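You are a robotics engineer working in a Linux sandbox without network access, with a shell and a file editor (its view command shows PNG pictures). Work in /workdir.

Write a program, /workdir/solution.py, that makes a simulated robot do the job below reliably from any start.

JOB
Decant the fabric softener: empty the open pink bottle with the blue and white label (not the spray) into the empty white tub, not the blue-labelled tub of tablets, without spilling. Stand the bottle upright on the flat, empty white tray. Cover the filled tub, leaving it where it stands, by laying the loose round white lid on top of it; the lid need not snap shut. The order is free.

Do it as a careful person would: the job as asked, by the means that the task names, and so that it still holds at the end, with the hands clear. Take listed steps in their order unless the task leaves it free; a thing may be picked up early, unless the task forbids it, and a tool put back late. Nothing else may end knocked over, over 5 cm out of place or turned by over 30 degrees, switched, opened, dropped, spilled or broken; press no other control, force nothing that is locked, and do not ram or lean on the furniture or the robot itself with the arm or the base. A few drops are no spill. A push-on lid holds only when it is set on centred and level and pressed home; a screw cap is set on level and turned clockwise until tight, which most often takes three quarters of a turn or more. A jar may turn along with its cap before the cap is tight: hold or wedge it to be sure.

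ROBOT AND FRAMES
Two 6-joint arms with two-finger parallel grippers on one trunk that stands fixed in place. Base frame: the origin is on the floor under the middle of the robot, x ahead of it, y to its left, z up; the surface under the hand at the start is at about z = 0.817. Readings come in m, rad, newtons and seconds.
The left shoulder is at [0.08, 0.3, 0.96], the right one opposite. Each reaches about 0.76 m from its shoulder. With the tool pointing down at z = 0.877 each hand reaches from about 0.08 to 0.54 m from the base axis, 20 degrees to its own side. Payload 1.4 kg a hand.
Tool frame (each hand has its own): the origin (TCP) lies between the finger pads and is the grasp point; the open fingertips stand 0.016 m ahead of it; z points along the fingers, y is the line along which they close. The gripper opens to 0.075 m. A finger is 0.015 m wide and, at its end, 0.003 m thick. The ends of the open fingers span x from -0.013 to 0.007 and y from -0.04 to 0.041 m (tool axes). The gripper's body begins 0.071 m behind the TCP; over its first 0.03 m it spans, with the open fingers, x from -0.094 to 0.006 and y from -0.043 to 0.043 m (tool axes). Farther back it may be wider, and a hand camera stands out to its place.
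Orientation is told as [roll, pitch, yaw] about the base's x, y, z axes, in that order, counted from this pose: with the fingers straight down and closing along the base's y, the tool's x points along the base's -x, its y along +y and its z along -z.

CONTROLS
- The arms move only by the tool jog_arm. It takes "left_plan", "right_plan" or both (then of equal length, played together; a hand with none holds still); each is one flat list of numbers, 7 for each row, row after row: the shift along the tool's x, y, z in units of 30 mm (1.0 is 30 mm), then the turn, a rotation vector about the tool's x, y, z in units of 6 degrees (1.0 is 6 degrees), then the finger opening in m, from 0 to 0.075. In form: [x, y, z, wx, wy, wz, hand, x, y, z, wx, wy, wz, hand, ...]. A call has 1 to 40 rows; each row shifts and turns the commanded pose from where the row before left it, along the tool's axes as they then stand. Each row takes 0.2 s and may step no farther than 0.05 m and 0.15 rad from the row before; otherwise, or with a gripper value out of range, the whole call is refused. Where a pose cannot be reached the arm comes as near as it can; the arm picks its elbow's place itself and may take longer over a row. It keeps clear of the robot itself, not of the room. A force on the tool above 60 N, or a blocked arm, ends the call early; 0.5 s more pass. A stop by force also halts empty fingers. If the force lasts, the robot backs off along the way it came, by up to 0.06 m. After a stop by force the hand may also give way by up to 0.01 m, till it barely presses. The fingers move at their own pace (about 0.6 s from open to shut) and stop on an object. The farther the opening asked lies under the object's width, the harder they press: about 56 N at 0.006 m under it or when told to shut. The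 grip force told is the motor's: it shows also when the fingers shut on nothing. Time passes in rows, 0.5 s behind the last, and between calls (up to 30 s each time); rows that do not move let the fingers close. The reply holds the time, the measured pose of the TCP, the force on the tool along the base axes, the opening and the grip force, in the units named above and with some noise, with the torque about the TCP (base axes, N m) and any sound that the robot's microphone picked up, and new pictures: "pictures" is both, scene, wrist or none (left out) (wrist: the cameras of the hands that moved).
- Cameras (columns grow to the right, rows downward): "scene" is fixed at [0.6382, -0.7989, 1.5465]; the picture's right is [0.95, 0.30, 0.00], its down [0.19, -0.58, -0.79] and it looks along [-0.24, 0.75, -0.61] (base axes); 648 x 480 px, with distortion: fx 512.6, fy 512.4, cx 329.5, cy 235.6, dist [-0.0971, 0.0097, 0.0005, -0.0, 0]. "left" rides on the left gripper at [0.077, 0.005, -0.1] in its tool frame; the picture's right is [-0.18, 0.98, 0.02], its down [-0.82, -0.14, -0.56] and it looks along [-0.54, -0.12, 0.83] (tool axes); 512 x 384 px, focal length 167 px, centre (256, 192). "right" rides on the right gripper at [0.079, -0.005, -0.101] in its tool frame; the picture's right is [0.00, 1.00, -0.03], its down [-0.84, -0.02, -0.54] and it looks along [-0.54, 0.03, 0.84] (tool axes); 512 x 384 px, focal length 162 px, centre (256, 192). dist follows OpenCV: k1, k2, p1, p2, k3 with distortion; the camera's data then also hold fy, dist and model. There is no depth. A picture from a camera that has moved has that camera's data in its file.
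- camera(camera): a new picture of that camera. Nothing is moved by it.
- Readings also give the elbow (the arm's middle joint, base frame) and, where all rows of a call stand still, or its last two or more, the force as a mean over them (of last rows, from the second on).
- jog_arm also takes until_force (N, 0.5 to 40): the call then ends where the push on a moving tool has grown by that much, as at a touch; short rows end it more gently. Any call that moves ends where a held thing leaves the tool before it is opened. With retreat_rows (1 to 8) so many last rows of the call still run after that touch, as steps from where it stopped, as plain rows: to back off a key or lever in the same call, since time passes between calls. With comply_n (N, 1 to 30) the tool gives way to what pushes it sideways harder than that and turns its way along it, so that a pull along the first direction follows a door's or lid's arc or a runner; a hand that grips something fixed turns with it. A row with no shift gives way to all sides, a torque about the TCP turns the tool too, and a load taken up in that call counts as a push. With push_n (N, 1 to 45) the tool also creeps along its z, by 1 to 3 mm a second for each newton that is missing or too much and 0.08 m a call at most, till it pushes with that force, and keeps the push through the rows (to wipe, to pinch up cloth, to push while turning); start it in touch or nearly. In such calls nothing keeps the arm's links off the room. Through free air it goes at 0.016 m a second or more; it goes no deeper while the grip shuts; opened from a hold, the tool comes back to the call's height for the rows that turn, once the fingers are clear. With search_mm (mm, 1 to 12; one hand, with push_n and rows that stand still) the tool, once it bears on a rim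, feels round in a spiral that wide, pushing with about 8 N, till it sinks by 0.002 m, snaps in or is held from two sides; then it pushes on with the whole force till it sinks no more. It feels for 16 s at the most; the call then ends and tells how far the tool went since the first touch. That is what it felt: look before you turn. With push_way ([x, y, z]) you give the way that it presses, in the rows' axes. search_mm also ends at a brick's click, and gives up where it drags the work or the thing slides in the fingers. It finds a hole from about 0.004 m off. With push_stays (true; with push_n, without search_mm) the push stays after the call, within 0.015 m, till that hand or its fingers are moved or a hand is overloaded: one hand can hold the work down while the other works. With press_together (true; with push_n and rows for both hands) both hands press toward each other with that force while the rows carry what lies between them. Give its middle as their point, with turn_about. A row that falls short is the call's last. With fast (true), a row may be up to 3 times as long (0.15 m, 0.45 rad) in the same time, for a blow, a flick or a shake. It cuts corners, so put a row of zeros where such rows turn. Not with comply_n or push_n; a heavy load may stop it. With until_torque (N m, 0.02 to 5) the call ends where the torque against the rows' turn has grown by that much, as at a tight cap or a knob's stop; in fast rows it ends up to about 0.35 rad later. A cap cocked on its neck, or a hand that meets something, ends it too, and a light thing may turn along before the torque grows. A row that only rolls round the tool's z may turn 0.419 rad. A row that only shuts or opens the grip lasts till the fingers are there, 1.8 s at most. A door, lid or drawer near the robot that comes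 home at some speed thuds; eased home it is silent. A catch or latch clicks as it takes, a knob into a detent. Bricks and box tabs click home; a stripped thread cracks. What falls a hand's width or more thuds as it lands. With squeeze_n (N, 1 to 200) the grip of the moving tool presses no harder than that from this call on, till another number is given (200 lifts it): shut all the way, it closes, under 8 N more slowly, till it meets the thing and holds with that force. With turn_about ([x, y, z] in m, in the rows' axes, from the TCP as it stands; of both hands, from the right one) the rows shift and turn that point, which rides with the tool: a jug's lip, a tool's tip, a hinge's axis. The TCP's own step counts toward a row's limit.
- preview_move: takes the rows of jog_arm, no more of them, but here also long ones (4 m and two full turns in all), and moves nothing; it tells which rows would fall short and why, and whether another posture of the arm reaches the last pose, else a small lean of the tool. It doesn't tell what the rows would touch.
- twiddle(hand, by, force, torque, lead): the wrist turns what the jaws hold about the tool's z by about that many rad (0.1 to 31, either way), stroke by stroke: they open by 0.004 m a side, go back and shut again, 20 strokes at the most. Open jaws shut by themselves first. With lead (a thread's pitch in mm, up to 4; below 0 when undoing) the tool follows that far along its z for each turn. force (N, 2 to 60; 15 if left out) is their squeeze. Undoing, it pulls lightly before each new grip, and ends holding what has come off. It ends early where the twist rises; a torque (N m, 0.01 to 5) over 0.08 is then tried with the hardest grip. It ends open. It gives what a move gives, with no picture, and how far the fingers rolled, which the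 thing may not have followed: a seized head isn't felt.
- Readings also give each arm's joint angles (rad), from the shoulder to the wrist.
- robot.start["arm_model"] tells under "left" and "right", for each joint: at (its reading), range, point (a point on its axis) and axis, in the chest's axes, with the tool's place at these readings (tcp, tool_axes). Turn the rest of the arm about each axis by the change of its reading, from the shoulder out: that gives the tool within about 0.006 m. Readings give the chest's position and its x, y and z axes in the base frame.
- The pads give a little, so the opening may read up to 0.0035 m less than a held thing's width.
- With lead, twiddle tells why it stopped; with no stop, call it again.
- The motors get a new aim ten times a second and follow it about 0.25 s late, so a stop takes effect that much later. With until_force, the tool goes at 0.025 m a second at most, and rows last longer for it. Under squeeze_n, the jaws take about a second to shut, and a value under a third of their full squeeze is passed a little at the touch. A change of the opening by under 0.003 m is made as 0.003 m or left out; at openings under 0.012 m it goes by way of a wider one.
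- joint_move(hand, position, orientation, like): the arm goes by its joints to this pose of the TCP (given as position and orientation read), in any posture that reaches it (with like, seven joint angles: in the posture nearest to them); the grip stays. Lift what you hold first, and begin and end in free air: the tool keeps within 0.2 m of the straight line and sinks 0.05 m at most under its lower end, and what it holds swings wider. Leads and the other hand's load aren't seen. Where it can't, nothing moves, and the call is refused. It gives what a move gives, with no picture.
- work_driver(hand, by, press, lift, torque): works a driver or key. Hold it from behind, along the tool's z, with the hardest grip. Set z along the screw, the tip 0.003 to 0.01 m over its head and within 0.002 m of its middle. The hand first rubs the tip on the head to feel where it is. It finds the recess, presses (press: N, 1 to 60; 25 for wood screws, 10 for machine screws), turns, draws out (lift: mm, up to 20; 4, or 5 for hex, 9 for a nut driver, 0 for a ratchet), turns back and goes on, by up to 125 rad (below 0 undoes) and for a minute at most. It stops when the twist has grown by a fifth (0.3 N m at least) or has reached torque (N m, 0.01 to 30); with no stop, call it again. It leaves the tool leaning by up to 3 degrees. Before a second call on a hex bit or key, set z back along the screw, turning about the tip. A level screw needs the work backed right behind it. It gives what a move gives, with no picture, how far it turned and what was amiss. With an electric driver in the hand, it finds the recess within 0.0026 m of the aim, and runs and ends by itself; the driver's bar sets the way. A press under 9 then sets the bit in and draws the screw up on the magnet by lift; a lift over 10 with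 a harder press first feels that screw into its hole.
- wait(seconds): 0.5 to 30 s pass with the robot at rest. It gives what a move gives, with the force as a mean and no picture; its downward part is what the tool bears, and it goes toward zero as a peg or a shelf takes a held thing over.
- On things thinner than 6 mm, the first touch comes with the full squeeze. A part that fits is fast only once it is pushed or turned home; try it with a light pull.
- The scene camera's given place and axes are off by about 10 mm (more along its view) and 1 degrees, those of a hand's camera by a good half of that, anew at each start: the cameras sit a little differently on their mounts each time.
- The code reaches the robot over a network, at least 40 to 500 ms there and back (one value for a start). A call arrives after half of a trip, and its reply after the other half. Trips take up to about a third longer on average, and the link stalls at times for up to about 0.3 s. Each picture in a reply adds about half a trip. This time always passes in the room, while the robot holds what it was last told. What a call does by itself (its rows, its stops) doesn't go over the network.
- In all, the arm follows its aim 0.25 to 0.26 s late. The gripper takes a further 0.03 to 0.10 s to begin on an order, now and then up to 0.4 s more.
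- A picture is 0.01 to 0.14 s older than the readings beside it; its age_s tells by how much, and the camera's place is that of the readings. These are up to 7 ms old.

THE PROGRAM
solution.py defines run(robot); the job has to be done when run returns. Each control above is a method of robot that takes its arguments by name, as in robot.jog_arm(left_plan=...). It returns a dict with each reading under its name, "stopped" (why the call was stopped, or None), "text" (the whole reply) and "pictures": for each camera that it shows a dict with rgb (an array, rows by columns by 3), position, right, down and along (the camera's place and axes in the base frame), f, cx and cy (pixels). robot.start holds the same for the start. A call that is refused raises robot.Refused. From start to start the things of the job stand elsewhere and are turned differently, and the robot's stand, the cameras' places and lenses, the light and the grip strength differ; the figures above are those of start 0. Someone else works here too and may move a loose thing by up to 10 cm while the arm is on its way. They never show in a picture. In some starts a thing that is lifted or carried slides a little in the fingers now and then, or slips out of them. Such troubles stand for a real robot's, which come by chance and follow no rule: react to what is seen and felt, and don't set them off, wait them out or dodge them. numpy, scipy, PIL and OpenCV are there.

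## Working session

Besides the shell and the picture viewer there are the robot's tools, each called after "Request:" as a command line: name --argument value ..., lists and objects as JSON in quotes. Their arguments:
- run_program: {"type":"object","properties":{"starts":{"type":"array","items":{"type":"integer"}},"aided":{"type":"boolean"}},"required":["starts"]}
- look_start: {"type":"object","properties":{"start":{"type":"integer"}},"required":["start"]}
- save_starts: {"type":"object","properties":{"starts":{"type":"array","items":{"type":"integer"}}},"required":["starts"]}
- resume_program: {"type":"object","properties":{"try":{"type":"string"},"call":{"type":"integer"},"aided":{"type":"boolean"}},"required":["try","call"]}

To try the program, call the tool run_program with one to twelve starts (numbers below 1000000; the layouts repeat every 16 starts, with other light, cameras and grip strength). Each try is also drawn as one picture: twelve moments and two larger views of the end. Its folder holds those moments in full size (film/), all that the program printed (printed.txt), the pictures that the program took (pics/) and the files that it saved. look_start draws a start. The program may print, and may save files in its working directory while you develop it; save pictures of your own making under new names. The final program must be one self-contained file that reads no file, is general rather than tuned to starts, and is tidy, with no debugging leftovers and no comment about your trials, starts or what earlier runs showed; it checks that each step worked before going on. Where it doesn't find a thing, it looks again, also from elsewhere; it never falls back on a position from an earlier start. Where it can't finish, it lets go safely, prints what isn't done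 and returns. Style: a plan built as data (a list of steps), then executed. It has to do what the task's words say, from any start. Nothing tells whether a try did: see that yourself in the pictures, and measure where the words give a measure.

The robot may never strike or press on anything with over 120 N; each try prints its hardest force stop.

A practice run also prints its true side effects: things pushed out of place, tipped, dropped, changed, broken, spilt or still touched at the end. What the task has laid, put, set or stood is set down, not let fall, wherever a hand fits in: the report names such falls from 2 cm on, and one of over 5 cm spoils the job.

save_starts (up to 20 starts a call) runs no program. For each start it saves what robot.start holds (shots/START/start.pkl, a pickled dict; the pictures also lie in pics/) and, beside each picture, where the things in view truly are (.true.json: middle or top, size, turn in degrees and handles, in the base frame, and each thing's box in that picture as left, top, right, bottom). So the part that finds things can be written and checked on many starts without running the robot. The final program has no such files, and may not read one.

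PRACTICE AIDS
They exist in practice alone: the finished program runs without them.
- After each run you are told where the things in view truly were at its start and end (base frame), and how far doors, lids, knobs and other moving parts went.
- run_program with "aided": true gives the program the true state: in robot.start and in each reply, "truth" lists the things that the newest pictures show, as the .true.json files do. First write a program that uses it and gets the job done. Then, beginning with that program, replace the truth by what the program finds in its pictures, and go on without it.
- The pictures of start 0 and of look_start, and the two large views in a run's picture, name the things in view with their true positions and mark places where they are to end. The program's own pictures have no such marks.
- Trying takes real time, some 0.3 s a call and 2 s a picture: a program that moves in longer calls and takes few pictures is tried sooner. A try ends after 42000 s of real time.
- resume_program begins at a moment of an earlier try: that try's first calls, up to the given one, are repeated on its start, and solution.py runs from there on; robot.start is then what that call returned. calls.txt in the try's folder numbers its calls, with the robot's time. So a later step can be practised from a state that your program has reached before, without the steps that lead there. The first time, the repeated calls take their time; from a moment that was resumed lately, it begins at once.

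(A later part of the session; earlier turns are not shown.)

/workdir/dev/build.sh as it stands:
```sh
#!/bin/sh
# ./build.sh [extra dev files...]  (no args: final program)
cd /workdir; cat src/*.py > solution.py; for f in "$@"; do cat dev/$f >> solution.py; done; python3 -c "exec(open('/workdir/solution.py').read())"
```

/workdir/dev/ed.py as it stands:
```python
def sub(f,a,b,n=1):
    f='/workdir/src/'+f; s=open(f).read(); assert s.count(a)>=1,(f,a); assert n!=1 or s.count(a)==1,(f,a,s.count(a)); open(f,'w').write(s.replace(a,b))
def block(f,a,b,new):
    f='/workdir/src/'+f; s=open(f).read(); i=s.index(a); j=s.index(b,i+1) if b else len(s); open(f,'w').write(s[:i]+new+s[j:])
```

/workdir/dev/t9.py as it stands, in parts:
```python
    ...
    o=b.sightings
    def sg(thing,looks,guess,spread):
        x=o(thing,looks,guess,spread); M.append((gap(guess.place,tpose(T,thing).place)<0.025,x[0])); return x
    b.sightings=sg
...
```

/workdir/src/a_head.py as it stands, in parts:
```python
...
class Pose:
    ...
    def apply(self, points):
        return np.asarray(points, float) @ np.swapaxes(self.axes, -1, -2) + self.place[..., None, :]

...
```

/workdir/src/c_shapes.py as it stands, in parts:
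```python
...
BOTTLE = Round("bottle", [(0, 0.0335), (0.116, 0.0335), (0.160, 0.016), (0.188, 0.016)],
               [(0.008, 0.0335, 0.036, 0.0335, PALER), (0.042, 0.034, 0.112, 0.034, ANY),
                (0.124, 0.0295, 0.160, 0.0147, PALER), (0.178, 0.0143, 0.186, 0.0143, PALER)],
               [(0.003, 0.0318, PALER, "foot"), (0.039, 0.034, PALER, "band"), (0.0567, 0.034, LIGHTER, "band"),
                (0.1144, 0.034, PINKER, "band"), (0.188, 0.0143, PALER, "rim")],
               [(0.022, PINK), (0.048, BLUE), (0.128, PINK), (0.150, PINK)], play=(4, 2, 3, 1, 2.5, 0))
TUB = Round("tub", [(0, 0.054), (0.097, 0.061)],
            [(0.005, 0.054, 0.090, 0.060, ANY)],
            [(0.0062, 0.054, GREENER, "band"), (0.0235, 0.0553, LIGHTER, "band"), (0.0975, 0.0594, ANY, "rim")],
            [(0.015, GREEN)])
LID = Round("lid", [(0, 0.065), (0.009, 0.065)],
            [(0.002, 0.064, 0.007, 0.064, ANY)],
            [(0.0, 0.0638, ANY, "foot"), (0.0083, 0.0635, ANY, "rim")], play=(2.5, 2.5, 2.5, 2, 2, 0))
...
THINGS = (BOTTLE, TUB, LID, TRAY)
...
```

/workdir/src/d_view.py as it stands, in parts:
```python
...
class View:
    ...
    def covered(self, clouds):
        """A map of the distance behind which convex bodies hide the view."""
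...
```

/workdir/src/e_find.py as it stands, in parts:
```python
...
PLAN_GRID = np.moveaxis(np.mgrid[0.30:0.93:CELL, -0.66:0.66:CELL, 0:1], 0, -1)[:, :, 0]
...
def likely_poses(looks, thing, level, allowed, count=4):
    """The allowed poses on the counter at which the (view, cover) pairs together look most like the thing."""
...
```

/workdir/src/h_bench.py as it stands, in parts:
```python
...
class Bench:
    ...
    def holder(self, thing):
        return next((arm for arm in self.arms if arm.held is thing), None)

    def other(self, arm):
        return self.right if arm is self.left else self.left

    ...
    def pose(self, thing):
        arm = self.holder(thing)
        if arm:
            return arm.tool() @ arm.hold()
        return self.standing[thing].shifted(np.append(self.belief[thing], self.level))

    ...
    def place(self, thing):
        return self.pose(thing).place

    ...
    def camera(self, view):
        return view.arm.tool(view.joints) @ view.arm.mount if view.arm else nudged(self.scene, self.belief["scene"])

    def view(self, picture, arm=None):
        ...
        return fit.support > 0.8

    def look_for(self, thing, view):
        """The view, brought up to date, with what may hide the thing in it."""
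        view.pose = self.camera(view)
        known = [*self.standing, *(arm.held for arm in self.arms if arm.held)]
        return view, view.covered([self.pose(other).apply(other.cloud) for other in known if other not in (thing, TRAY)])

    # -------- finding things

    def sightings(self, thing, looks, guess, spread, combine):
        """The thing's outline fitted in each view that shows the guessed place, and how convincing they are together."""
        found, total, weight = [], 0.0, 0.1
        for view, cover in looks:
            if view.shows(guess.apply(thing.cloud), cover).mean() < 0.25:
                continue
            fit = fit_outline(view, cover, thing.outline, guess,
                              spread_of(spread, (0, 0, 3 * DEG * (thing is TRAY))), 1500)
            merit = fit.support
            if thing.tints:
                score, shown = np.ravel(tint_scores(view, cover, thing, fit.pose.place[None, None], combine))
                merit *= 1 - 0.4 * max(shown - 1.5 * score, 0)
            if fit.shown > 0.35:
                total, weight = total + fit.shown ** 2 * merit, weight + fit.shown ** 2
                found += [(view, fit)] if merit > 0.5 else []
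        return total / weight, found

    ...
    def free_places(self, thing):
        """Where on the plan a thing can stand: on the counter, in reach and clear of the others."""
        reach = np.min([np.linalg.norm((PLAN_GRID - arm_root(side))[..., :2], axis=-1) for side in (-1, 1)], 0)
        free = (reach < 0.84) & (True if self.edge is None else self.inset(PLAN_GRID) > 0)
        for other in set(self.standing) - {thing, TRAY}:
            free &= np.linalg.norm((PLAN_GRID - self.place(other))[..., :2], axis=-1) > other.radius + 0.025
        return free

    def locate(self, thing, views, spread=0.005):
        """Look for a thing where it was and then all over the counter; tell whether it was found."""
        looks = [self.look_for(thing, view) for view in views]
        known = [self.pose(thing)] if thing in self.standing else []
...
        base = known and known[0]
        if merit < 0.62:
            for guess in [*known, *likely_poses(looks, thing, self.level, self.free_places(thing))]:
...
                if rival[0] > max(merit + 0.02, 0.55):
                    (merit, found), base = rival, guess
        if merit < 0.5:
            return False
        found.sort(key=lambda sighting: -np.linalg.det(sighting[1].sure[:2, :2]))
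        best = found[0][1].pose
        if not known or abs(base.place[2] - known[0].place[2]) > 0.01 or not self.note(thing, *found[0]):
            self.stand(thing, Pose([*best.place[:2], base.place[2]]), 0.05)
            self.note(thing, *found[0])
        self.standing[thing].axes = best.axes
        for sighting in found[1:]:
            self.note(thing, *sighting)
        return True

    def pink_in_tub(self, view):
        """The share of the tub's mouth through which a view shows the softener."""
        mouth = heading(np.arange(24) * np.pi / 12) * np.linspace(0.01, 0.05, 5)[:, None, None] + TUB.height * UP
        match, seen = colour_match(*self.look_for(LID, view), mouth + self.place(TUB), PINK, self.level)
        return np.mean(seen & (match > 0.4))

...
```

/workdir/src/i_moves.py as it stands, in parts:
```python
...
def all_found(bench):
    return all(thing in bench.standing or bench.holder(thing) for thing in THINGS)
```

View /workdir/v/m.png

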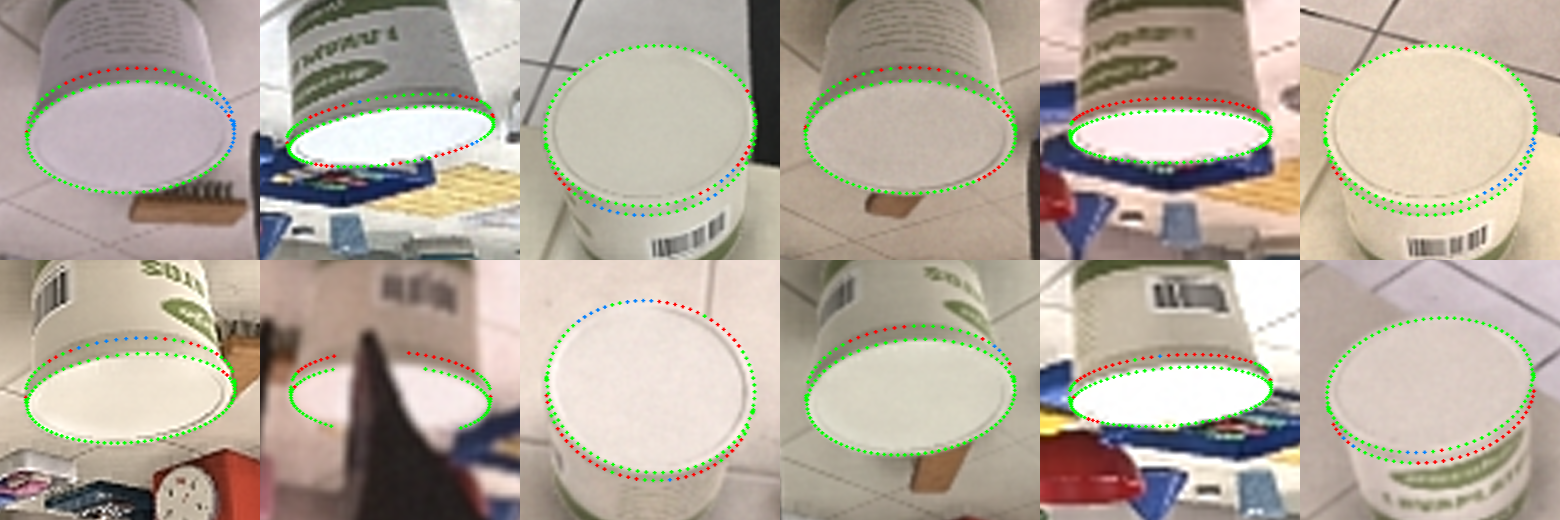

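```bash
cd /workdir/dev && python3 - <<'E'
from ed import *
block('h_bench.py','    def look_for(','    # -------- finding','''    def look_for(self, thing, view, others=THINGS):
        """The view, brought up to date, with what may hide the thing in it."""
        view.pose = self.camera(view)
        foot = self.place(thing)[2] if self.knows(thing) else self.level
        clouds = [self.pose(other).apply(other.cloud) for other in others if other is not thing and self.knows(other)]
        return view, view.covered([cloud for cloud in clouds if cloud[:, 2].max() > foot + 0.02])

''')
sub('h_bench.py','''    def other(self, arm):''','''    def knows(self, thing):
        return thing in self.standing or self.holder(thing) is not None

    def other(self, arm):''')
sub('i_moves.py','return all(thing in bench.standing or bench.holder(thing) for thing in THINGS)','return all(map(bench.knows, THINGS))')
sub('h_bench.py','self.look_for(LID, view), mouth','self.look_for(TUB, view, [BOTTLE]), mouth')
sub('h_bench.py','if merit > 0.5 else []','if merit > 0.45 else []')
block('h_bench.py','    def locate(','        found.sort(','''    def locate(self, thing, views, spread=0.005):
        """Look for a thing where it was, round there and then all over the counter; tell whether it was found."""
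        looks, free = [self.look_for(thing, view) for view in views], self.free_places(thing)
        known = [self.pose(thing)] if thing in self.standing else []
        near = [free & (np.linalg.norm((PLAN_GRID - pose.place)[..., :2], axis=-1) < 0.13) for pose in known]
        merit, found = self.sightings(thing, looks, known[0], 0.003, np.mean) if known else (0, [])
        base = known and known[0]
        for allowed in (*near, free):
            for guess in (*known, *likely_poses(looks, thing, self.level, allowed, 4 if allowed is free else 2)):
                rival = self.sightings(thing, looks, guess, (spread + 0.003, spread + 0.003, spread), np.min)
                if rival[0] > max(merit + 0.05, 0.55):
                    (merit, found), base = rival, guess
            if merit > 0.55:
                break
        if merit < 0.42 or not found:
            return False
''')
E
sed -i 's/def sg(thing,looks,guess,spread):/def sg(thing,looks,guess,spread,c):/; s/x=o(thing,looks,guess,spread);/x=o(thing,looks,guess,spread,c);/' t9.py; python3 t9.py 4 10 | cut -c1-200; cd ..; dev/build.sh spy.py
```

```text
4 psi -0.1 bot 0.71/0.71 3,-1,0 | tub 0.69/0.69 2,-2,-0 | lid 0.70/0.74 4,-2,-1 | tra 0.92/0.89 3,-0,-2 inset 34.3 t 5
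      bot 0.63/0.62 4,-1,-1 | bot 0.60/0.62 4,-2,-1 | lid 0.73/0.73 1,-0,0 39.4 | lid 0.71/0.00 1,-0,0 | lid 0.74/0.73 0,-1,-0 | tub 0.61/0.00 2,-0,-1
10 psi 0.1 bot 0.67/0.67 5,1,-1 | tub 0.64/0.27 2,0,0 | lid 0.69/0.39 3,1,0 | tra 0.85/0.82 2,-2,0 inset 36.2 t 5
      bot 0.65/0.64 4,-0,1 | bot 0.62/0.61 4,-0,0 | lid 0.64/0.64 1,-2,-1 38.8 | lid 0.55/0.54 1,-2,-1 | lid 0.76/0.56 1,-2,-1 | tub 0.58/0.00 3,-0,-1
```

Request:
run_program --starts '[100,101,102,103,104,105,106,107,108,109,110,111]'

```text
start 100: the program ran to its end; ended at 319 s after 225 calls; force stops 0; side effects: paste tub/cap on the floor; paste tub/cap was dropped, not set down; picture: runs/012_start100/film.png
truly, at the start (base frame, m): pink softener bottle middle [0.662, 0.149, 0.917], turned 107.0 degrees; soap paste tub middle [0.533, -0.047, 0.872], turned -165.0 degrees; enamel soap tray middle [0.538, 0.395, 0.831], turned -57.0 degrees; lid middle [0.525, -0.258, 0.828], turned -175.0 degrees; jaw of peg tray one middle [0.74, 0.31, 0.832], turned to -0.0 degrees (shut 0.0, open 17.0); red clothes peg middle [0.75, 0.309, 0.832], turned -87.0 degrees; jaw of peg tray two middle [0.748, 0.22, 0.832], turned to -0.0 degrees (shut 0.0, open 17.0); beige clothes peg middle [0.757, 0.22, 0.832], turned -82.0 degrees; jaw of peg tray three middle [0.771, 0.313, 0.832], turned to -0.0 degrees (shut 0.0, open 17.0); green clothes peg middle [0.78, 0.312, 0.832], turned -84.0 degrees; jaw of peg tray four middle [0.779, 0.223, 0.832], turned to -0.0 degrees (shut 0.0, open 17.0); yellow clothes peg middle [0.788, 0.222, 0.832], turned -86.0 degrees; peg tray middle [0.794, 0.268, 0.84], turned -85.0 degrees; jaw of peg tray five middle [0.801, 0.315, 0.832], turned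 to -0.0 degrees (shut 0.0, open 17.0); red clothes peg middle [0.81, 0.315, 0.832], turned -81.0 degrees; jaw of peg tray six middle [0.808, 0.226, 0.832], turned to -0.0 degrees (shut 0.0, open 17.0)
truly, at the end (base frame, m): pink softener bottle middle [0.54, 0.395, 0.921], turned 136.0 degrees; soap paste tub middle [0.533, -0.047, 0.872], turned -165.0 degrees; enamel soap tray middle [0.538, 0.395, 0.831], turned -57.0 degrees; lid middle [0.228, -0.28, 0.008], turned 171.0 degrees
truly, parts that move: jaw of peg tray one turns from 0 (shut) to 17 (open) degrees: -0 at the start, -0 to -0 on the way, -0 at the end; jaw of peg tray two turns from 0 (shut) to 17 (open) degrees: -0 at the start, -0 to -0 on the way, -0 at the end; jaw of peg tray three turns from 0 (shut) to 17 (open) degrees: -0 at the start, -0 to -0 on the way, -0 at the end; jaw of peg tray four turns from 0 (shut) to 17 (open) degrees: -0 at the start, -0 to -0 on the way, -0 at the end; jaw of peg tray five turns from 0 (shut) to 17 (open) degrees: -0 at the start, -0 to -0 on the way, -0 at the end; jaw of peg tray six turns from 0 (shut) to 17 (open) degrees: -0 at the start, -0 to -0 on the way, -0 at the end; jaw of peg tray eight turns from 0 (shut) to 17 (open) degrees: -0 at the start, -0 to -0 on the way, -0 at the end; jaw of peg tray seven turns from 0 (shut) to 17 (open) degrees: -0 at the start, -0 to -0 on the way, -0 at the end
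Setback: the lid is not where it was
Setback: the lid is not where it was
Setback: the lid is not where it was
Setback: the lid is not where it was
Setback: the lid is not where it was
Not done: get at the lid's edge; take up the lid; lay the lid on the tub; centre the lid; bring the hands clear

start 101: the program ran to its end; ended at 216 s after 151 calls; force stops 0; side effects: none; picture: runs/012_start101/film.png
truly, at the start (base frame, m): pink softener bottle middle [0.57, 0.011, 0.915], turned -156.0 degrees; soap paste tub middle [0.595, -0.219, 0.87], turned 153.0 degrees; enamel soap tray middle [0.607, 0.207, 0.829], turned -20.0 degrees; lid middle [0.464, -0.379, 0.826], turned 176.0 degrees; scrub brush middle [0.744, -0.251, 0.84], turned -63.0 degrees; jaw of peg tray one middle [0.766, 0.149, 0.831], turned to -0.0 degrees (shut 0.0, open 17.0); tablet drawer middle [0.686, 0.472, 0.651], slid to 0.0 (shut 0.0, open 0.368); red clothes peg middle [0.775, 0.146, 0.831], turned -97.0 degrees; jaw of peg tray three middle [0.796, 0.147, 0.831], turned to -0.0 degrees (shut 0.0, open 17.0); jaw of peg tray two middle [0.759, 0.059, 0.831], turned to -0.0 degrees (shut 0.0, open 17.0); green clothes peg middle [0.805, 0.144, 0.831], turned -94.0 degrees; blue soap bar middle [0.781, -0.082, 0.836], turned -101.0 degrees; beige clothes peg middle [0.769, 0.056, 0.831], turned -92.0 degrees
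truly, at the end (base frame, m): pink softener bottle middle [0.586, 0.197, 0.919], turned -145.0 degrees; soap paste tub middle [0.595, -0.22, 0.87], turned 152.0 degrees; enamel soap tray middle [0.607, 0.207, 0.829], turned -20.0 degrees; lid middle [0.595, -0.22, 0.919], turned -164.0 degrees
truly, parts that move: jaw of peg tray one turns from 0 (shut) to 17 (open) degrees: -0 at the start, -0 to -0 on the way, -0 at the end; tablet drawer slides from 0 (shut) to 368 (open) mm: 0 at the start, 0 to 0 on the way, 0 at the end; jaw of peg tray three turns from 0 (shut) to 17 (open) degrees: -0 at the start, -0 to -0 on the way, -0 at the end; jaw of peg tray two turns from 0 (shut) to 17 (open) degrees: -0 at the start, -0 to -0 on the way, -0 at the end; jaw of peg tray four turns from 0 (shut) to 17 (open) degrees: -0 at the start, -0 to -0 on the way, -0 at the end; jaw of peg tray five turns from 0 (shut) to 17 (open) degrees: -0 at the start, -0 to -0 on the way, -0 at the end; jaw of peg tray six turns from 0 (shut) to 17 (open) degrees: -0 at the start, -0 to -0 on the way, -0 at the end; dial scale pan slides from -2 (shut) to 26 (open) mm: 0 at the start, 0 to 0 on the way, 0 at the end
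Done.

start 102: the program ran to its end; ended at 208 s after 159 calls; force stops 0; side effects: none; picture: runs/012_start102/film.png
truly, at the start (base frame, m): pink softener bottle middle [0.656, 0.155, 0.908], turned -89.0 degrees; soap paste tub middle [0.573, -0.022, 0.862], turned 163.0 degrees; enamel soap tray middle [0.552, 0.406, 0.822], turned -172.0 degrees; lid middle [0.515, -0.263, 0.818], turned -175.0 degrees; jaw of peg tray one middle [0.735, 0.304, 0.823], turned to -0.0 degrees (shut 0.0, open 17.0); red clothes peg middle [0.744, 0.303, 0.823], turned -89.0 degrees; jaw of peg tray two middle [0.742, 0.214, 0.823], turned to -0.0 degrees (shut 0.0, open 17.0); beige clothes peg middle [0.751, 0.213, 0.823], turned -84.0 degrees; jaw of peg tray three middle [0.764, 0.307, 0.823], turned to -0.0 degrees (shut 0.0, open 17.0); green clothes peg middle [0.774, 0.305, 0.823], turned -86.0 degrees; jaw of peg tray four middle [0.772, 0.217, 0.823], turned to -0.0 degrees (shut 0.0, open 17.0); peg tray middle [0.787, 0.261, 0.831], turned -85.0 degrees; yellow clothes peg middle [0.781, 0.215, 0.823], turned -88.0 degrees; jaw of peg tray five middle [0.794, 0.309, 0.823], turned to -0.0 degrees (shut 0.0, open 17.0); red clothes peg middle [0.804, 0.308, 0.823], turned -83.0 degrees; jaw of peg tray six middle [0.802, 0.219, 0.823], turned to -0.0 degrees (shut 0.0, open 17.0)
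truly, at the end (base frame, m): pink softener bottle middle [0.555, 0.404, 0.912], turned -63.0 degrees; soap paste tub middle [0.572, -0.022, 0.862], turned 163.0 degrees; enamel soap tray middle [0.552, 0.406, 0.822], turned -172.0 degrees; lid middle [0.572, -0.022, 0.911], turned -160.0 degrees
truly, parts that move: jaw of peg tray one turns from 0 (shut) to 17 (open) degrees: -0 at the start, -0 to -0 on the way, -0 at the end; jaw of peg tray two turns from 0 (shut) to 17 (open) degrees: -0 at the start, -0 to -0 on the way, -0 at the end; jaw of peg tray three turns from 0 (shut) to 17 (open) degrees: -0 at the start, -0 to -0 on the way, -0 at the end; jaw of peg tray four turns from 0 (shut) to 17 (open) degrees: -0 at the start, -0 to -0 on the way, -0 at the end; jaw of peg tray five turns from 0 (shut) to 17 (open) degrees: -0 at the start, -0 to -0 on the way, -0 at the end; jaw of peg tray six turns from 0 (shut) to 17 (open) degrees: -0 at the start, -0 to -0 on the way, -0 at the end; jaw of peg tray eight turns from 0 (shut) to 17 (open) degrees: -0 at the start, -0 to -0 on the way, -0 at the end; jaw of peg tray seven turns from 0 (shut) to 17 (open) degrees: -0 at the start, -0 to -0 on the way, -0 at the end
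Done.

start 103: the program ran to its end; ended at 278 s after 210 calls; force stops 0; side effects: none; picture: runs/012_start103/film.png
truly, at the start (base frame, m): pink softener bottle middle [0.509, 0.081, 0.908], turned -67.0 degrees; soap paste tub middle [0.573, -0.097, 0.862], turned 92.0 degrees; enamel soap tray middle [0.54, 0.242, 0.822], turned -161.0 degrees; lid middle [0.523, -0.269, 0.819], turned -176.0 degrees; jaw of peg tray one middle [0.753, 0.293, 0.823], turned to -0.0 degrees (shut 0.0, open 17.0); red clothes peg middle [0.763, 0.291, 0.823], turned -90.0 degrees; jaw of peg tray two middle [0.759, 0.203, 0.823], turned to -0.0 degrees (shut 0.0, open 17.0); beige clothes peg middle [0.768, 0.202, 0.823], turned -85.0 degrees; jaw of peg tray three middle [0.783, 0.295, 0.823], turned to -0.0 degrees (shut 0.0, open 17.0); green clothes peg middle [0.792, 0.294, 0.823], turned -87.0 degrees; jaw of peg tray four middle [0.789, 0.205, 0.823], turned to -0.0 degrees (shut 0.0, open 17.0); peg tray middle [0.805, 0.249, 0.831], turned -86.0 degrees; blue soap bar middle [0.736, 0.065, 0.829], turned -93.0 degrees; yellow clothes peg middle [0.798, 0.203, 0.823], turned -89.0 degrees; jaw of peg tray five middle [0.813, 0.297, 0.823], turned to -0.0 degrees (shut 0.0, open 17.0); red clothes peg middle [0.822, 0.296, 0.823], turned -84.0 degrees
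truly, at the end (base frame, m): pink softener bottle middle [0.541, 0.24, 0.912], turned -118.0 degrees; soap paste tub middle [0.573, -0.097, 0.862], turned 92.0 degrees; enamel soap tray middle [0.54, 0.242, 0.822], turned -161.0 degrees; lid middle [0.572, -0.097, 0.911], turned -160.0 degrees
truly, parts that move: jaw of peg tray one turns from 0 (shut) to 17 (open) degrees: -0 at the start, -0 to -0 on the way, -0 at the end; jaw of peg tray two turns from 0 (shut) to 17 (open) degrees: -0 at the start, -0 to -0 on the way, -0 at the end; jaw of peg tray three turns from 0 (shut) to 17 (open) degrees: -0 at the start, -0 to -0 on the way, -0 at the end; jaw of peg tray four turns from 0 (shut) to 17 (open) degrees: -0 at the start, -0 to -0 on the way, -0 at the end; jaw of peg tray five turns from 0 (shut) to 17 (open) degrees: -0 at the start, -0 to -0 on the way, -0 at the end; jaw of peg tray six turns from 0 (shut) to 17 (open) degrees: -0 at the start, -0 to -0 on the way, -0 at the end; jaw of peg tray eight turns from 0 (shut) to 17 (open) degrees: -0 at the start, -0 to -0 on the way, -0 at the end; right counter door turns from 0 (shut) to 105 (open) degrees: 0 at the start, 0 to 0 on the way, 0 at the end
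Setback: the left arm stopped short (stopped in row 5 (left hand): the held thing left the tool; the commanded pose is now the measured one)
Setback: the left arm stopped short (stopped in row 4 (left hand): the held thing left the tool; the commanded pose is now the measured one)
Setback: the left arm stopped short (stopped in row 8 (left hand): the held thing left the tool; the commanded pose is now the measured one)
Done.

start 104: the program ran to its end; ended at 199 s after 161 calls; force stops 0; side effects: none; picture: runs/012_start104/film.png
truly, at the start (base frame, m): pink softener bottle middle [0.495, 0.091, 0.923], turned 168.0 degrees; soap paste tub middle [0.516, -0.044, 0.878], turned 0.0 degrees; enamel soap tray middle [0.554, 0.287, 0.837], turned 137.0 degrees; lid middle [0.478, -0.287, 0.834], turned 176.0 degrees; jaw of peg tray one middle [0.777, 0.242, 0.838], turned to -0.0 degrees (shut 0.0, open 17.0); scrub brush middle [0.757, -0.158, 0.848], turned -141.0 degrees; red clothes peg middle [0.786, 0.239, 0.838], turned -96.0 degrees; jaw of peg tray two middle [0.771, 0.152, 0.838], turned to -0.0 degrees (shut 0.0, open 17.0); beige clothes peg middle [0.78, 0.15, 0.838], turned -91.0 degrees; jaw of peg tray three middle [0.806, 0.24, 0.838], turned to -0.0 degrees (shut 0.0, open 17.0); green clothes peg middle [0.815, 0.238, 0.838], turned -92.0 degrees; jaw of peg tray four middle [0.801, 0.15, 0.838], turned to -0.0 degrees (shut 0.0, open 17.0); wad of soap ends middle [0.779, -0.508, 0.851], turned -94.0 degrees; peg tray middle [0.822, 0.192, 0.846], turned -94.0 degrees; yellow clothes peg middle [0.81, 0.147, 0.838], turned -96.0 degrees; jaw of peg tray five middle [0.836, 0.238, 0.838], turned to -0.0 degrees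 (shut 0.0, open 17.0)
truly, at the end (base frame, m): pink softener bottle middle [0.556, 0.286, 0.927], turned -169.0 degrees; soap paste tub middle [0.516, -0.044, 0.878], turned 0.0 degrees; enamel soap tray middle [0.554, 0.287, 0.837], turned 137.0 degrees; lid middle [0.516, -0.044, 0.926], turned -161.0 degrees
truly, parts that move: jaw of peg tray one turns from 0 (shut) to 17 (open) degrees: -0 at the start, -0 to -0 on the way, -0 at the end; jaw of peg tray two turns from 0 (shut) to 17 (open) degrees: -0 at the start, -0 to -0 on the way, -0 at the end; jaw of peg tray three turns from 0 (shut) to 17 (open) degrees: -0 at the start, -0 to -0 on the way, -0 at the end; jaw of peg tray four turns from 0 (shut) to 17 (open) degrees: -0 at the start, -0 to -0 on the way, -0 at the end; jaw of peg tray five turns from 0 (shut) to 17 (open) degrees: -0 at the start, -0 to -0 on the way, -0 at the end; jaw of peg tray six turns from 0 (shut) to 17 (open) degrees: -0 at the start, -0 to -0 on the way, -0 at the end; right counter door turns from 0 (shut) to 105 (open) degrees: 0 at the start, 0 to 0 on the way, 0 at the end
Done.

start 105: the program ran to its end; ended at 202 s after 161 calls; force stops 0; side effects: none; picture: runs/012_start105/film.png
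truly, at the start (base frame, m): pink softener bottle middle [0.546, 0.134, 0.914], turned 166.0 degrees; soap paste tub middle [0.563, -0.004, 0.869], turned -1.0 degrees; enamel soap tray middle [0.542, 0.263, 0.828], turned -180.0 degrees; lid middle [0.512, -0.272, 0.825], turned -178.0 degrees; jaw of peg tray one middle [0.757, 0.283, 0.829], turned to -0.0 degrees (shut 0.0, open 17.0); red clothes peg middle [0.766, 0.281, 0.829], turned -91.0 degrees; scrub brush middle [0.717, -0.11, 0.839], turned -52.0 degrees; jaw of peg tray two middle [0.76, 0.193, 0.829], turned to -0.0 degrees (shut 0.0, open 17.0); beige clothes peg middle [0.769, 0.192, 0.829], turned -86.0 degrees; jaw of peg tray three middle [0.789, 0.284, 0.829], turned to -0.0 degrees (shut 0.0, open 17.0); green clothes peg middle [0.798, 0.283, 0.829], turned -88.0 degrees; jaw of peg tray four middle [0.792, 0.195, 0.829], turned to -0.0 degrees (shut 0.0, open 17.0); peg tray middle [0.809, 0.238, 0.838], turned -88.0 degrees; yellow clothes peg middle [0.801, 0.193, 0.829], turned -90.0 degrees; jaw of peg tray five middle [0.819, 0.285, 0.829], turned to -0.0 degrees (shut 0.0, open 17.0); blue soap bar middle [0.745, 0.051, 0.835], turned -34.0 degrees
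truly, at the end (base frame, m): pink softener bottle middle [0.545, 0.261, 0.918], turned -173.0 degrees; soap paste tub middle [0.563, -0.004, 0.869], turned -1.0 degrees; enamel soap tray middle [0.542, 0.263, 0.828], turned -180.0 degrees; lid middle [0.563, -0.004, 0.918], turned -156.0 degrees
truly, parts that move: jaw of peg tray one turns from 0 (shut) to 17 (open) degrees: -0 at the start, -0 to -0 on the way, -0 at the end; jaw of peg tray two turns from 0 (shut) to 17 (open) degrees: -0 at the start, -0 to -0 on the way, -0 at the end; jaw of peg tray three turns from 0 (shut) to 17 (open) degrees: -0 at the start, -0 to -0 on the way, -0 at the end; jaw of peg tray four turns from 0 (shut) to 17 (open) degrees: -0 at the start, -0 to -0 on the way, -0 at the end; jaw of peg tray five turns from 0 (shut) to 17 (open) degrees: -0 at the start, -0 to -0 on the way, -0 at the end; jaw of peg tray six turns from 0 (shut) to 17 (open) degrees: -0 at the start, -0 to -0 on the way, -0 at the end; right counter door turns from 0 (shut) to 105 (open) degrees: 0 at the start, 0 to 0 on the way, 0 at the end
Done.

start 106: the program ran to its end; ended at 245 s after 173 calls; force stops 0; side effects: none; picture: runs/012_start106/film.png
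truly, at the start (base frame, m): pink softener bottle middle [0.702, -0.044, 0.917], turned -87.0 degrees; soap paste tub middle [0.589, -0.207, 0.872], turned -170.0 degrees; enamel soap tray middle [0.659, 0.175, 0.831], turned -11.0 degrees; lid middle [0.494, -0.386, 0.828], turned 174.0 degrees; scrub brush middle [0.771, -0.307, 0.842], turned -72.0 degrees; tablet drawer middle [0.741, 0.458, 0.652], slid to 0.0 (shut 0.0, open 0.368)
truly, at the end (base frame, m): pink softener bottle middle [0.658, 0.172, 0.921], turned -55.0 degrees; soap paste tub middle [0.586, -0.207, 0.872], turned -170.0 degrees; enamel soap tray middle [0.659, 0.175, 0.831], turned -11.0 degrees; lid middle [0.586, -0.207, 0.92], turned -164.0 degrees
truly, parts that move: tablet drawer slides from 0 (shut) to 368 (open) mm: 0 at the start, 0 to 0 on the way, 0 at the end; jaw of peg tray one turns from 0 (shut) to 17 (open) degrees: -0 at the start, -0 to -0 on the way, -0 at the end; jaw of peg tray two turns from 0 (shut) to 17 (open) degrees: -0 at the start, -0 to -0 on the way, -0 at the end; jaw of peg tray four turns from 0 (shut) to 17 (open) degrees: -0 at the start, -0 to -0 on the way, -0 at the end; jaw of peg tray six turns from 0 (shut) to 17 (open) degrees: -0 at the start, -0 to -0 on the way, -0 at the end; jaw of peg tray eight turns from 0 (shut) to 17 (open) degrees: -0 at the start, -0 to -0 on the way, -0 at the end; jaw of peg tray three turns from 0 (shut) to 17 (open) degrees: -0 at the start, -0 to -0 on the way, -0 at the end; jaw of peg tray five turns from 0 (shut) to 17 (open) degrees: -0 at the start, -0 to -0 on the way, -0 at the end
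Done.

start 107: the program ran to its end; ended at 279 s after 170 calls; force stops 0; side effects: none; picture: runs/012_start107/film.png
truly, at the start (base frame, m): pink softener bottle middle [0.703, 0.053, 0.923], turned -71.0 degrees; soap paste tub middle [0.596, -0.123, 0.877], turned -9.0 degrees; enamel soap tray middle [0.591, 0.259, 0.837], turned -116.0 degrees; lid middle [0.517, -0.278, 0.833], turned 178.0 degrees; jaw of peg tray one middle [0.799, 0.261, 0.838], turned to -0.0 degrees (shut 0.0, open 17.0); red clothes peg middle [0.809, 0.258, 0.838], turned -95.0 degrees; jaw of peg tray two middle [0.796, 0.17, 0.838], turned to -0.0 degrees (shut 0.0, open 17.0); beige clothes peg middle [0.806, 0.168, 0.838], turned -90.0 degrees; jaw of peg tray three middle [0.829, 0.26, 0.838], turned to -0.0 degrees (shut 0.0, open 17.0); green clothes peg middle [0.839, 0.257, 0.838], turned -92.0 degrees
truly, at the end (base frame, m): pink softener bottle middle [0.592, 0.257, 0.927], turned -49.0 degrees; soap paste tub middle [0.596, -0.123, 0.877], turned -9.0 degrees; enamel soap tray middle [0.591, 0.259, 0.837], turned -116.0 degrees; lid middle [0.596, -0.123, 0.926], turned -170.0 degrees
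truly, parts that move: jaw of peg tray one turns from 0 (shut) to 17 (open) degrees: -0 at the start, -0 to -0 on the way, -0 at the end; jaw of peg tray two turns from 0 (shut) to 17 (open) degrees: -0 at the start, -0 to -0 on the way, -0 at the end; jaw of peg tray three turns from 0 (shut) to 17 (open) degrees: -0 at the start, -0 to -0 on the way, -0 at the end; jaw of peg tray four turns from 0 (shut) to 17 (open) degrees: -0 at the start, -0 to -0 on the way, -0 at the end; jaw of peg tray six turns from 0 (shut) to 17 (open) degrees: -0 at the start, -0 to -0 on the way, -0 at the end; jaw of peg tray eight turns from 0 (shut) to 17 (open) degrees: -0 at the start, -0 to -0 on the way, -0 at the end; jaw of peg tray five turns from 0 (shut) to 17 (open) degrees: -0 at the start, -0 to -0 on the way, -0 at the end; right counter door turns from 0 (shut) to 105 (open) degrees: 0 at the start, 0 to 0 on the way, 0 at the end
Done.

start 108: the program ran to its end; ended at 196 s after 156 calls; force stops 0; side effects: none; picture: runs/012_start108/film.png
truly, at the start (base frame, m): pink softener bottle middle [0.614, 0.079, 0.904], turned 101.0 degrees; soap paste tub middle [0.569, -0.06, 0.859], turned 61.0 degrees; enamel soap tray middle [0.625, 0.298, 0.818], turned -83.0 degrees; lid middle [0.472, -0.315, 0.815], turned 173.0 degrees; jaw of peg tray one middle [0.798, 0.197, 0.82], turned to -0.0 degrees (shut 0.0, open 17.0); scrub brush middle [0.803, -0.177, 0.829], turned -136.0 degrees; red clothes peg middle [0.807, 0.193, 0.82], turned -99.0 degrees; jaw of peg tray two middle [0.787, 0.107, 0.82], turned to -0.0 degrees (shut 0.0, open 17.0); wad of soap ends middle [0.761, -0.553, 0.832], turned -97.0 degrees; beige clothes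 peg middle [0.796, 0.104, 0.82], turned -94.0 degrees
truly, at the end (base frame, m): pink softener bottle middle [0.626, 0.3, 0.908], turned 122.0 degrees; soap paste tub middle [0.568, -0.06, 0.859], turned 61.0 degrees; enamel soap tray middle [0.625, 0.298, 0.818], turned -83.0 degrees; lid middle [0.567, -0.06, 0.91], turned -162.0 degrees
truly, parts that move: jaw of peg tray one turns from 0 (shut) to 17 (open) degrees: -0 at the start, -0 to -0 on the way, -0 at the end; jaw of peg tray two turns from 0 (shut) to 17 (open) degrees: -0 at the start, -0 to -0 on the way, -0 at the end; jaw of peg tray four turns from 0 (shut) to 17 (open) degrees: -0 at the start, -0 to -0 on the way, -0 at the end; jaw of peg tray three turns from 0 (shut) to 17 (open) degrees: -0 at the start, -0 to -0 on the way, -0 at the end; jaw of peg tray six turns from 0 (shut) to 17 (open) degrees: -0 at the start, -0 to -0 on the way, -0 at the end; jaw of peg tray eight turns from 0 (shut) to 17 (open) degrees: -0 at the start, -0 to -0 on the way, -0 at the end; jaw of peg tray five turns from 0 (shut) to 17 (open) degrees: -0 at the start, -0 to -0 on the way, -0 at the end; jaw of peg tray seven turns from 0 (shut) to 17 (open) degrees: -0 at the start, -0 to -0 on the way, -0 at the end
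Done.

start 109: the program ran to its end; ended at 381 s after 187 calls; force stops 0; side effects: softener tipped; softener was dropped, not set down; picture: runs/012_start109/film.png
truly, at the start (base frame, m): pink softener bottle middle [0.534, 0.109, 0.908], turned 85.0 degrees; soap paste tub middle [0.59, -0.146, 0.863], turned -63.0 degrees; enamel soap tray middle [0.552, 0.286, 0.822], turned -112.0 degrees; lid middle [0.509, -0.332, 0.819], turned -178.0 degrees; scrub brush middle [0.726, -0.178, 0.833], turned -68.0 degrees; jaw of peg tray one middle [0.758, 0.222, 0.823], turned to -0.0 degrees (shut 0.0, open 17.0); red clothes peg middle [0.767, 0.22, 0.823], turned -92.0 degrees; jaw of peg tray three middle [0.787, 0.223, 0.823], turned to -0.0 degrees (shut 0.0, open 17.0); jaw of peg tray two middle [0.76, 0.132, 0.823], turned to -0.0 degrees (shut 0.0, open 17.0); green clothes peg middle [0.797, 0.221, 0.823], turned -89.0 degrees; beige clothes peg middle [0.77, 0.131, 0.823], turned -87.0 degrees; tablet drawer middle [0.646, 0.536, 0.643], slid to 0.0 (shut 0.0, open 0.368); blue soap bar middle [0.753, -0.054, 0.829], turned -57.0 degrees; jaw of peg tray four middle [0.79, 0.133, 0.823], turned to -0.0 degrees (shut 0.0, open 17.0); jaw of peg tray five middle [0.817, 0.224, 0.823], turned to -0.0 degrees (shut 0.0, open 17.0); peg tray middle [0.808, 0.177, 0.832], turned -88.0 degrees
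truly, at the end (base frame, m): soap paste tub middle [0.59, -0.146, 0.863], turned -63.0 degrees; enamel soap tray middle [0.552, 0.286, 0.822], turned -112.0 degrees; lid middle [0.509, -0.332, 0.819], turned -178.0 degrees
truly, parts that move: jaw of peg tray one turns from 0 (shut) to 17 (open) degrees: -0 at the start, -0 to -0 on the way, -0 at the end; jaw of peg tray three turns from 0 (shut) to 17 (open) degrees: -0 at the start, -0 to -0 on the way, -0 at the end; jaw of peg tray two turns from 0 (shut) to 17 (open) degrees: -0 at the start, -0 to -0 on the way, -0 at the end; tablet drawer slides from 0 (shut) to 368 (open) mm: 0 at the start, 0 to 0 on the way, 0 at the end; jaw of peg tray four turns from 0 (shut) to 17 (open) degrees: -0 at the start, -0 to -0 on the way, -0 at the end; jaw of peg tray five turns from 0 (shut) to 17 (open) degrees: -0 at the start, -0 to -0 on the way, -0 at the end; jaw of peg tray six turns from 0 (shut) to 17 (open) degrees: -0 at the start, -0 to -0 on the way, -0 at the end
Setback: the right arm stopped short (stopped in row 15 (right hand): the held thing left the tool; the commanded pose is now the measured one)
Setback: the bottle is not where it was
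Setback: the bottle is not where it was
Setback: the bottle is not where it was
Setback: the bottle is not where it was
Not done: stand the bottle on the tray; get at the lid's edge; take up the lid; lay the lid on the tub; centre the lid; bring the hands clear

start 110: the program ran to its end; ended at 218 s after 167 calls; force stops 0; side effects: none; picture: runs/012_start110/film.png
truly, at the start (base frame, m): pink softener bottle middle [0.592, 0.048, 0.923], turned 49.0 degrees; soap paste tub middle [0.549, -0.187, 0.877], turned -5.0 degrees; enamel soap tray middle [0.653, 0.21, 0.837], turned 9.0 degrees; lid middle [0.496, -0.363, 0.834], turned 175.0 degrees; scrub brush middle [0.738, -0.22, 0.848], turned -153.0 degrees; blue soap bar middle [0.736, -0.053, 0.844], turned -123.0 degrees; jaw of peg tray one middle [0.811, 0.157, 0.838], turned to -0.0 degrees (shut 0.0, open 17.0); tablet drawer middle [0.739, 0.482, 0.658], slid to 0.0 (shut 0.0, open 0.368); red clothes peg middle [0.82, 0.154, 0.838], turned -99.0 degrees
truly, at the end (base frame, m): pink softener bottle middle [0.655, 0.203, 0.927], turned 66.0 degrees; soap paste tub middle [0.549, -0.187, 0.877], turned -5.0 degrees; enamel soap tray middle [0.653, 0.21, 0.837], turned 9.0 degrees; lid middle [0.549, -0.187, 0.926], turned -165.0 degrees
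truly, parts that move: jaw of peg tray one turns from 0 (shut) to 17 (open) degrees: -0 at the start, -0 to -0 on the way, -0 at the end; tablet drawer slides from 0 (shut) to 368 (open) mm: 0 at the start, 0 to 0 on the way, 0 at the end; jaw of peg tray two turns from 0 (shut) to 17 (open) degrees: -0 at the start, -0 to -0 on the way, -0 at the end; jaw of peg tray four turns from 0 (shut) to 17 (open) degrees: -0 at the start, -0 to -0 on the way, -0 at the end; jaw of peg tray three turns from 0 (shut) to 17 (open) degrees: -0 at the start, -0 to -0 on the way, -0 at the end; jaw of peg tray six turns from 0 (shut) to 17 (open) degrees: -0 at the start, -0 to -0 on the way, -0 at the end; jaw of peg tray five turns from 0 (shut) to 17 (open) degrees: -0 at the start, -0 to -0 on the way, -0 at the end; right counter door turns from 0 (shut) to 105 (open) degrees: 0 at the start, 0 to 0 on the way, 0 at the end
Done.

start 111: the program ran to its end; ended at 408 s after 263 calls; force stops 0; side effects: enamel tray was pushed out of place; softener is still touched; picture: runs/012_start111/film.png
truly, at the start (base frame, m): pink softener bottle middle [0.599, 0.111, 0.919], turned -152.0 degrees; soap paste tub middle [0.528, -0.024, 0.874], turned -166.0 degrees; enamel soap tray middle [0.538, 0.405, 0.833], turned -41.0 degrees; lid middle [0.53, -0.217, 0.83], turned -174.0 degrees; jaw of peg tray one middle [0.737, 0.353, 0.834], turned to -0.0 degrees (shut 0.0, open 17.0); jaw of peg tray two middle [0.746, 0.263, 0.834], turned to -0.0 degrees (shut 0.0, open 17.0); red clothes peg middle [0.746, 0.352, 0.834], turned -87.0 degrees; beige clothes peg middle [0.755, 0.263, 0.834], turned -82.0 degrees; jaw of peg tray three middle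 [0.769, 0.356, 0.834], turned to -0.0 degrees (shut 0.0, open 17.0); jaw of peg tray four middle [0.778, 0.267, 0.834], turned to -0.0 degrees (shut 0.0, open 17.0); green clothes peg middle [0.778, 0.355, 0.834], turned -84.0 degrees; yellow clothes peg middle [0.787, 0.266, 0.834], turned -86.0 degrees; peg tray middle [0.792, 0.312, 0.843], turned -84.0 degrees; jaw of peg tray five middle [0.798, 0.359, 0.834], turned to -0.0 degrees (shut 0.0, open 17.0); jaw of peg tray six middle [0.808, 0.27, 0.834], turned to -0.0 degrees (shut 0.0, open 17.0); red clothes peg middle [0.807, 0.359, 0.834], turned -81.0 degrees
truly, at the end (base frame, m): pink softener bottle middle [0.503, 0.134, 0.926], turned -179.0 degrees; soap paste tub middle [0.528, -0.024, 0.874], turned -166.0 degrees; enamel soap tray middle [0.509, 0.451, 0.833], turned -39.0 degrees; lid middle [0.53, -0.217, 0.83], turned -174.0 degrees; blue soap bar middle [0.762, 0.077, 0.84], turned -120.0 degrees; jaw of peg tray two middle [0.746, 0.263, 0.834], turned to -0.0 degrees (shut 0.0, open 17.0); beige clothes peg middle [0.755, 0.263, 0.834], turned -82.0 degrees; jaw of peg tray four middle [0.778, 0.267, 0.834], turned to -0.0 degrees (shut 0.0, open 17.0); scrub brush middle [0.751, -0.062, 0.844], turned -60.0 degrees; yellow clothes peg middle [0.787, 0.266, 0.834], turned -86.0 degrees; jaw of peg tray one middle [0.737, 0.353, 0.834], turned to -0.0 degrees (shut 0.0, open 17.0); red clothes peg middle [0.746, 0.352, 0.834], turned -87.0 degrees; jaw of peg tray six middle [0.808, 0.27, 0.834], turned to -0.0 degrees (shut 0.0, open 17.0); peg tray middle [0.792, 0.312, 0.843], turned -84.0 degrees; beige clothes peg middle [0.816, 0.269, 0.834], turned -83.0 degrees; jaw of peg tray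 three middle [0.769, 0.356, 0.834], turned to -0.0 degrees (shut 0.0, open 17.0)
truly, parts that move: jaw of peg tray one turns from 0 (shut) to 17 (open) degrees: -0 at the start, -0 to -0 on the way, -0 at the end; jaw of peg tray two turns from 0 (shut) to 17 (open) degrees: -0 at the start, -0 to -0 on the way, -0 at the end; jaw of peg tray three turns from 0 (shut) to 17 (open) degrees: -0 at the start, -0 to -0 on the way, -0 at the end; jaw of peg tray four turns from 0 (shut) to 17 (open) degrees: -0 at the start, -0 to -0 on the way, -0 at the end; jaw of peg tray five turns from 0 (shut) to 17 (open) degrees: -0 at the start, -0 to -0 on the way, -0 at the end; jaw of peg tray six turns from 0 (shut) to 17 (open) degrees: -0 at the start, -0 to -0 on the way, -0 at the end; jaw of peg tray seven turns from 0 (shut) to 17 (open) degrees: -0 at the start, -0 to -0 on the way, -0 at the end
Setback: the left arm stopped short (stopped in row 6 (left hand): the held thing left the tool; the commanded pose is now the measured one)
Setback: the left arm stopped short (stopped in row 14 (left hand): the held thing left the tool; the commanded pose is now the measured one)
Setback: the tray has been moved
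Setback: the left arm stopped short (stopped in row 9 (left hand): the held thing left the tool; the commanded pose is now the measured one)
Setback: the bottle has met something before it stood
Setback: the bottle has met something before it stood
Setback: the bottle has met something before it stood
Setback: the bottle has met something before it stood
Not done: stand the bottle on the tray; get at the lid's edge; take up the lid; lay the lid on the tub; centre the lid; bring the hands clear
```

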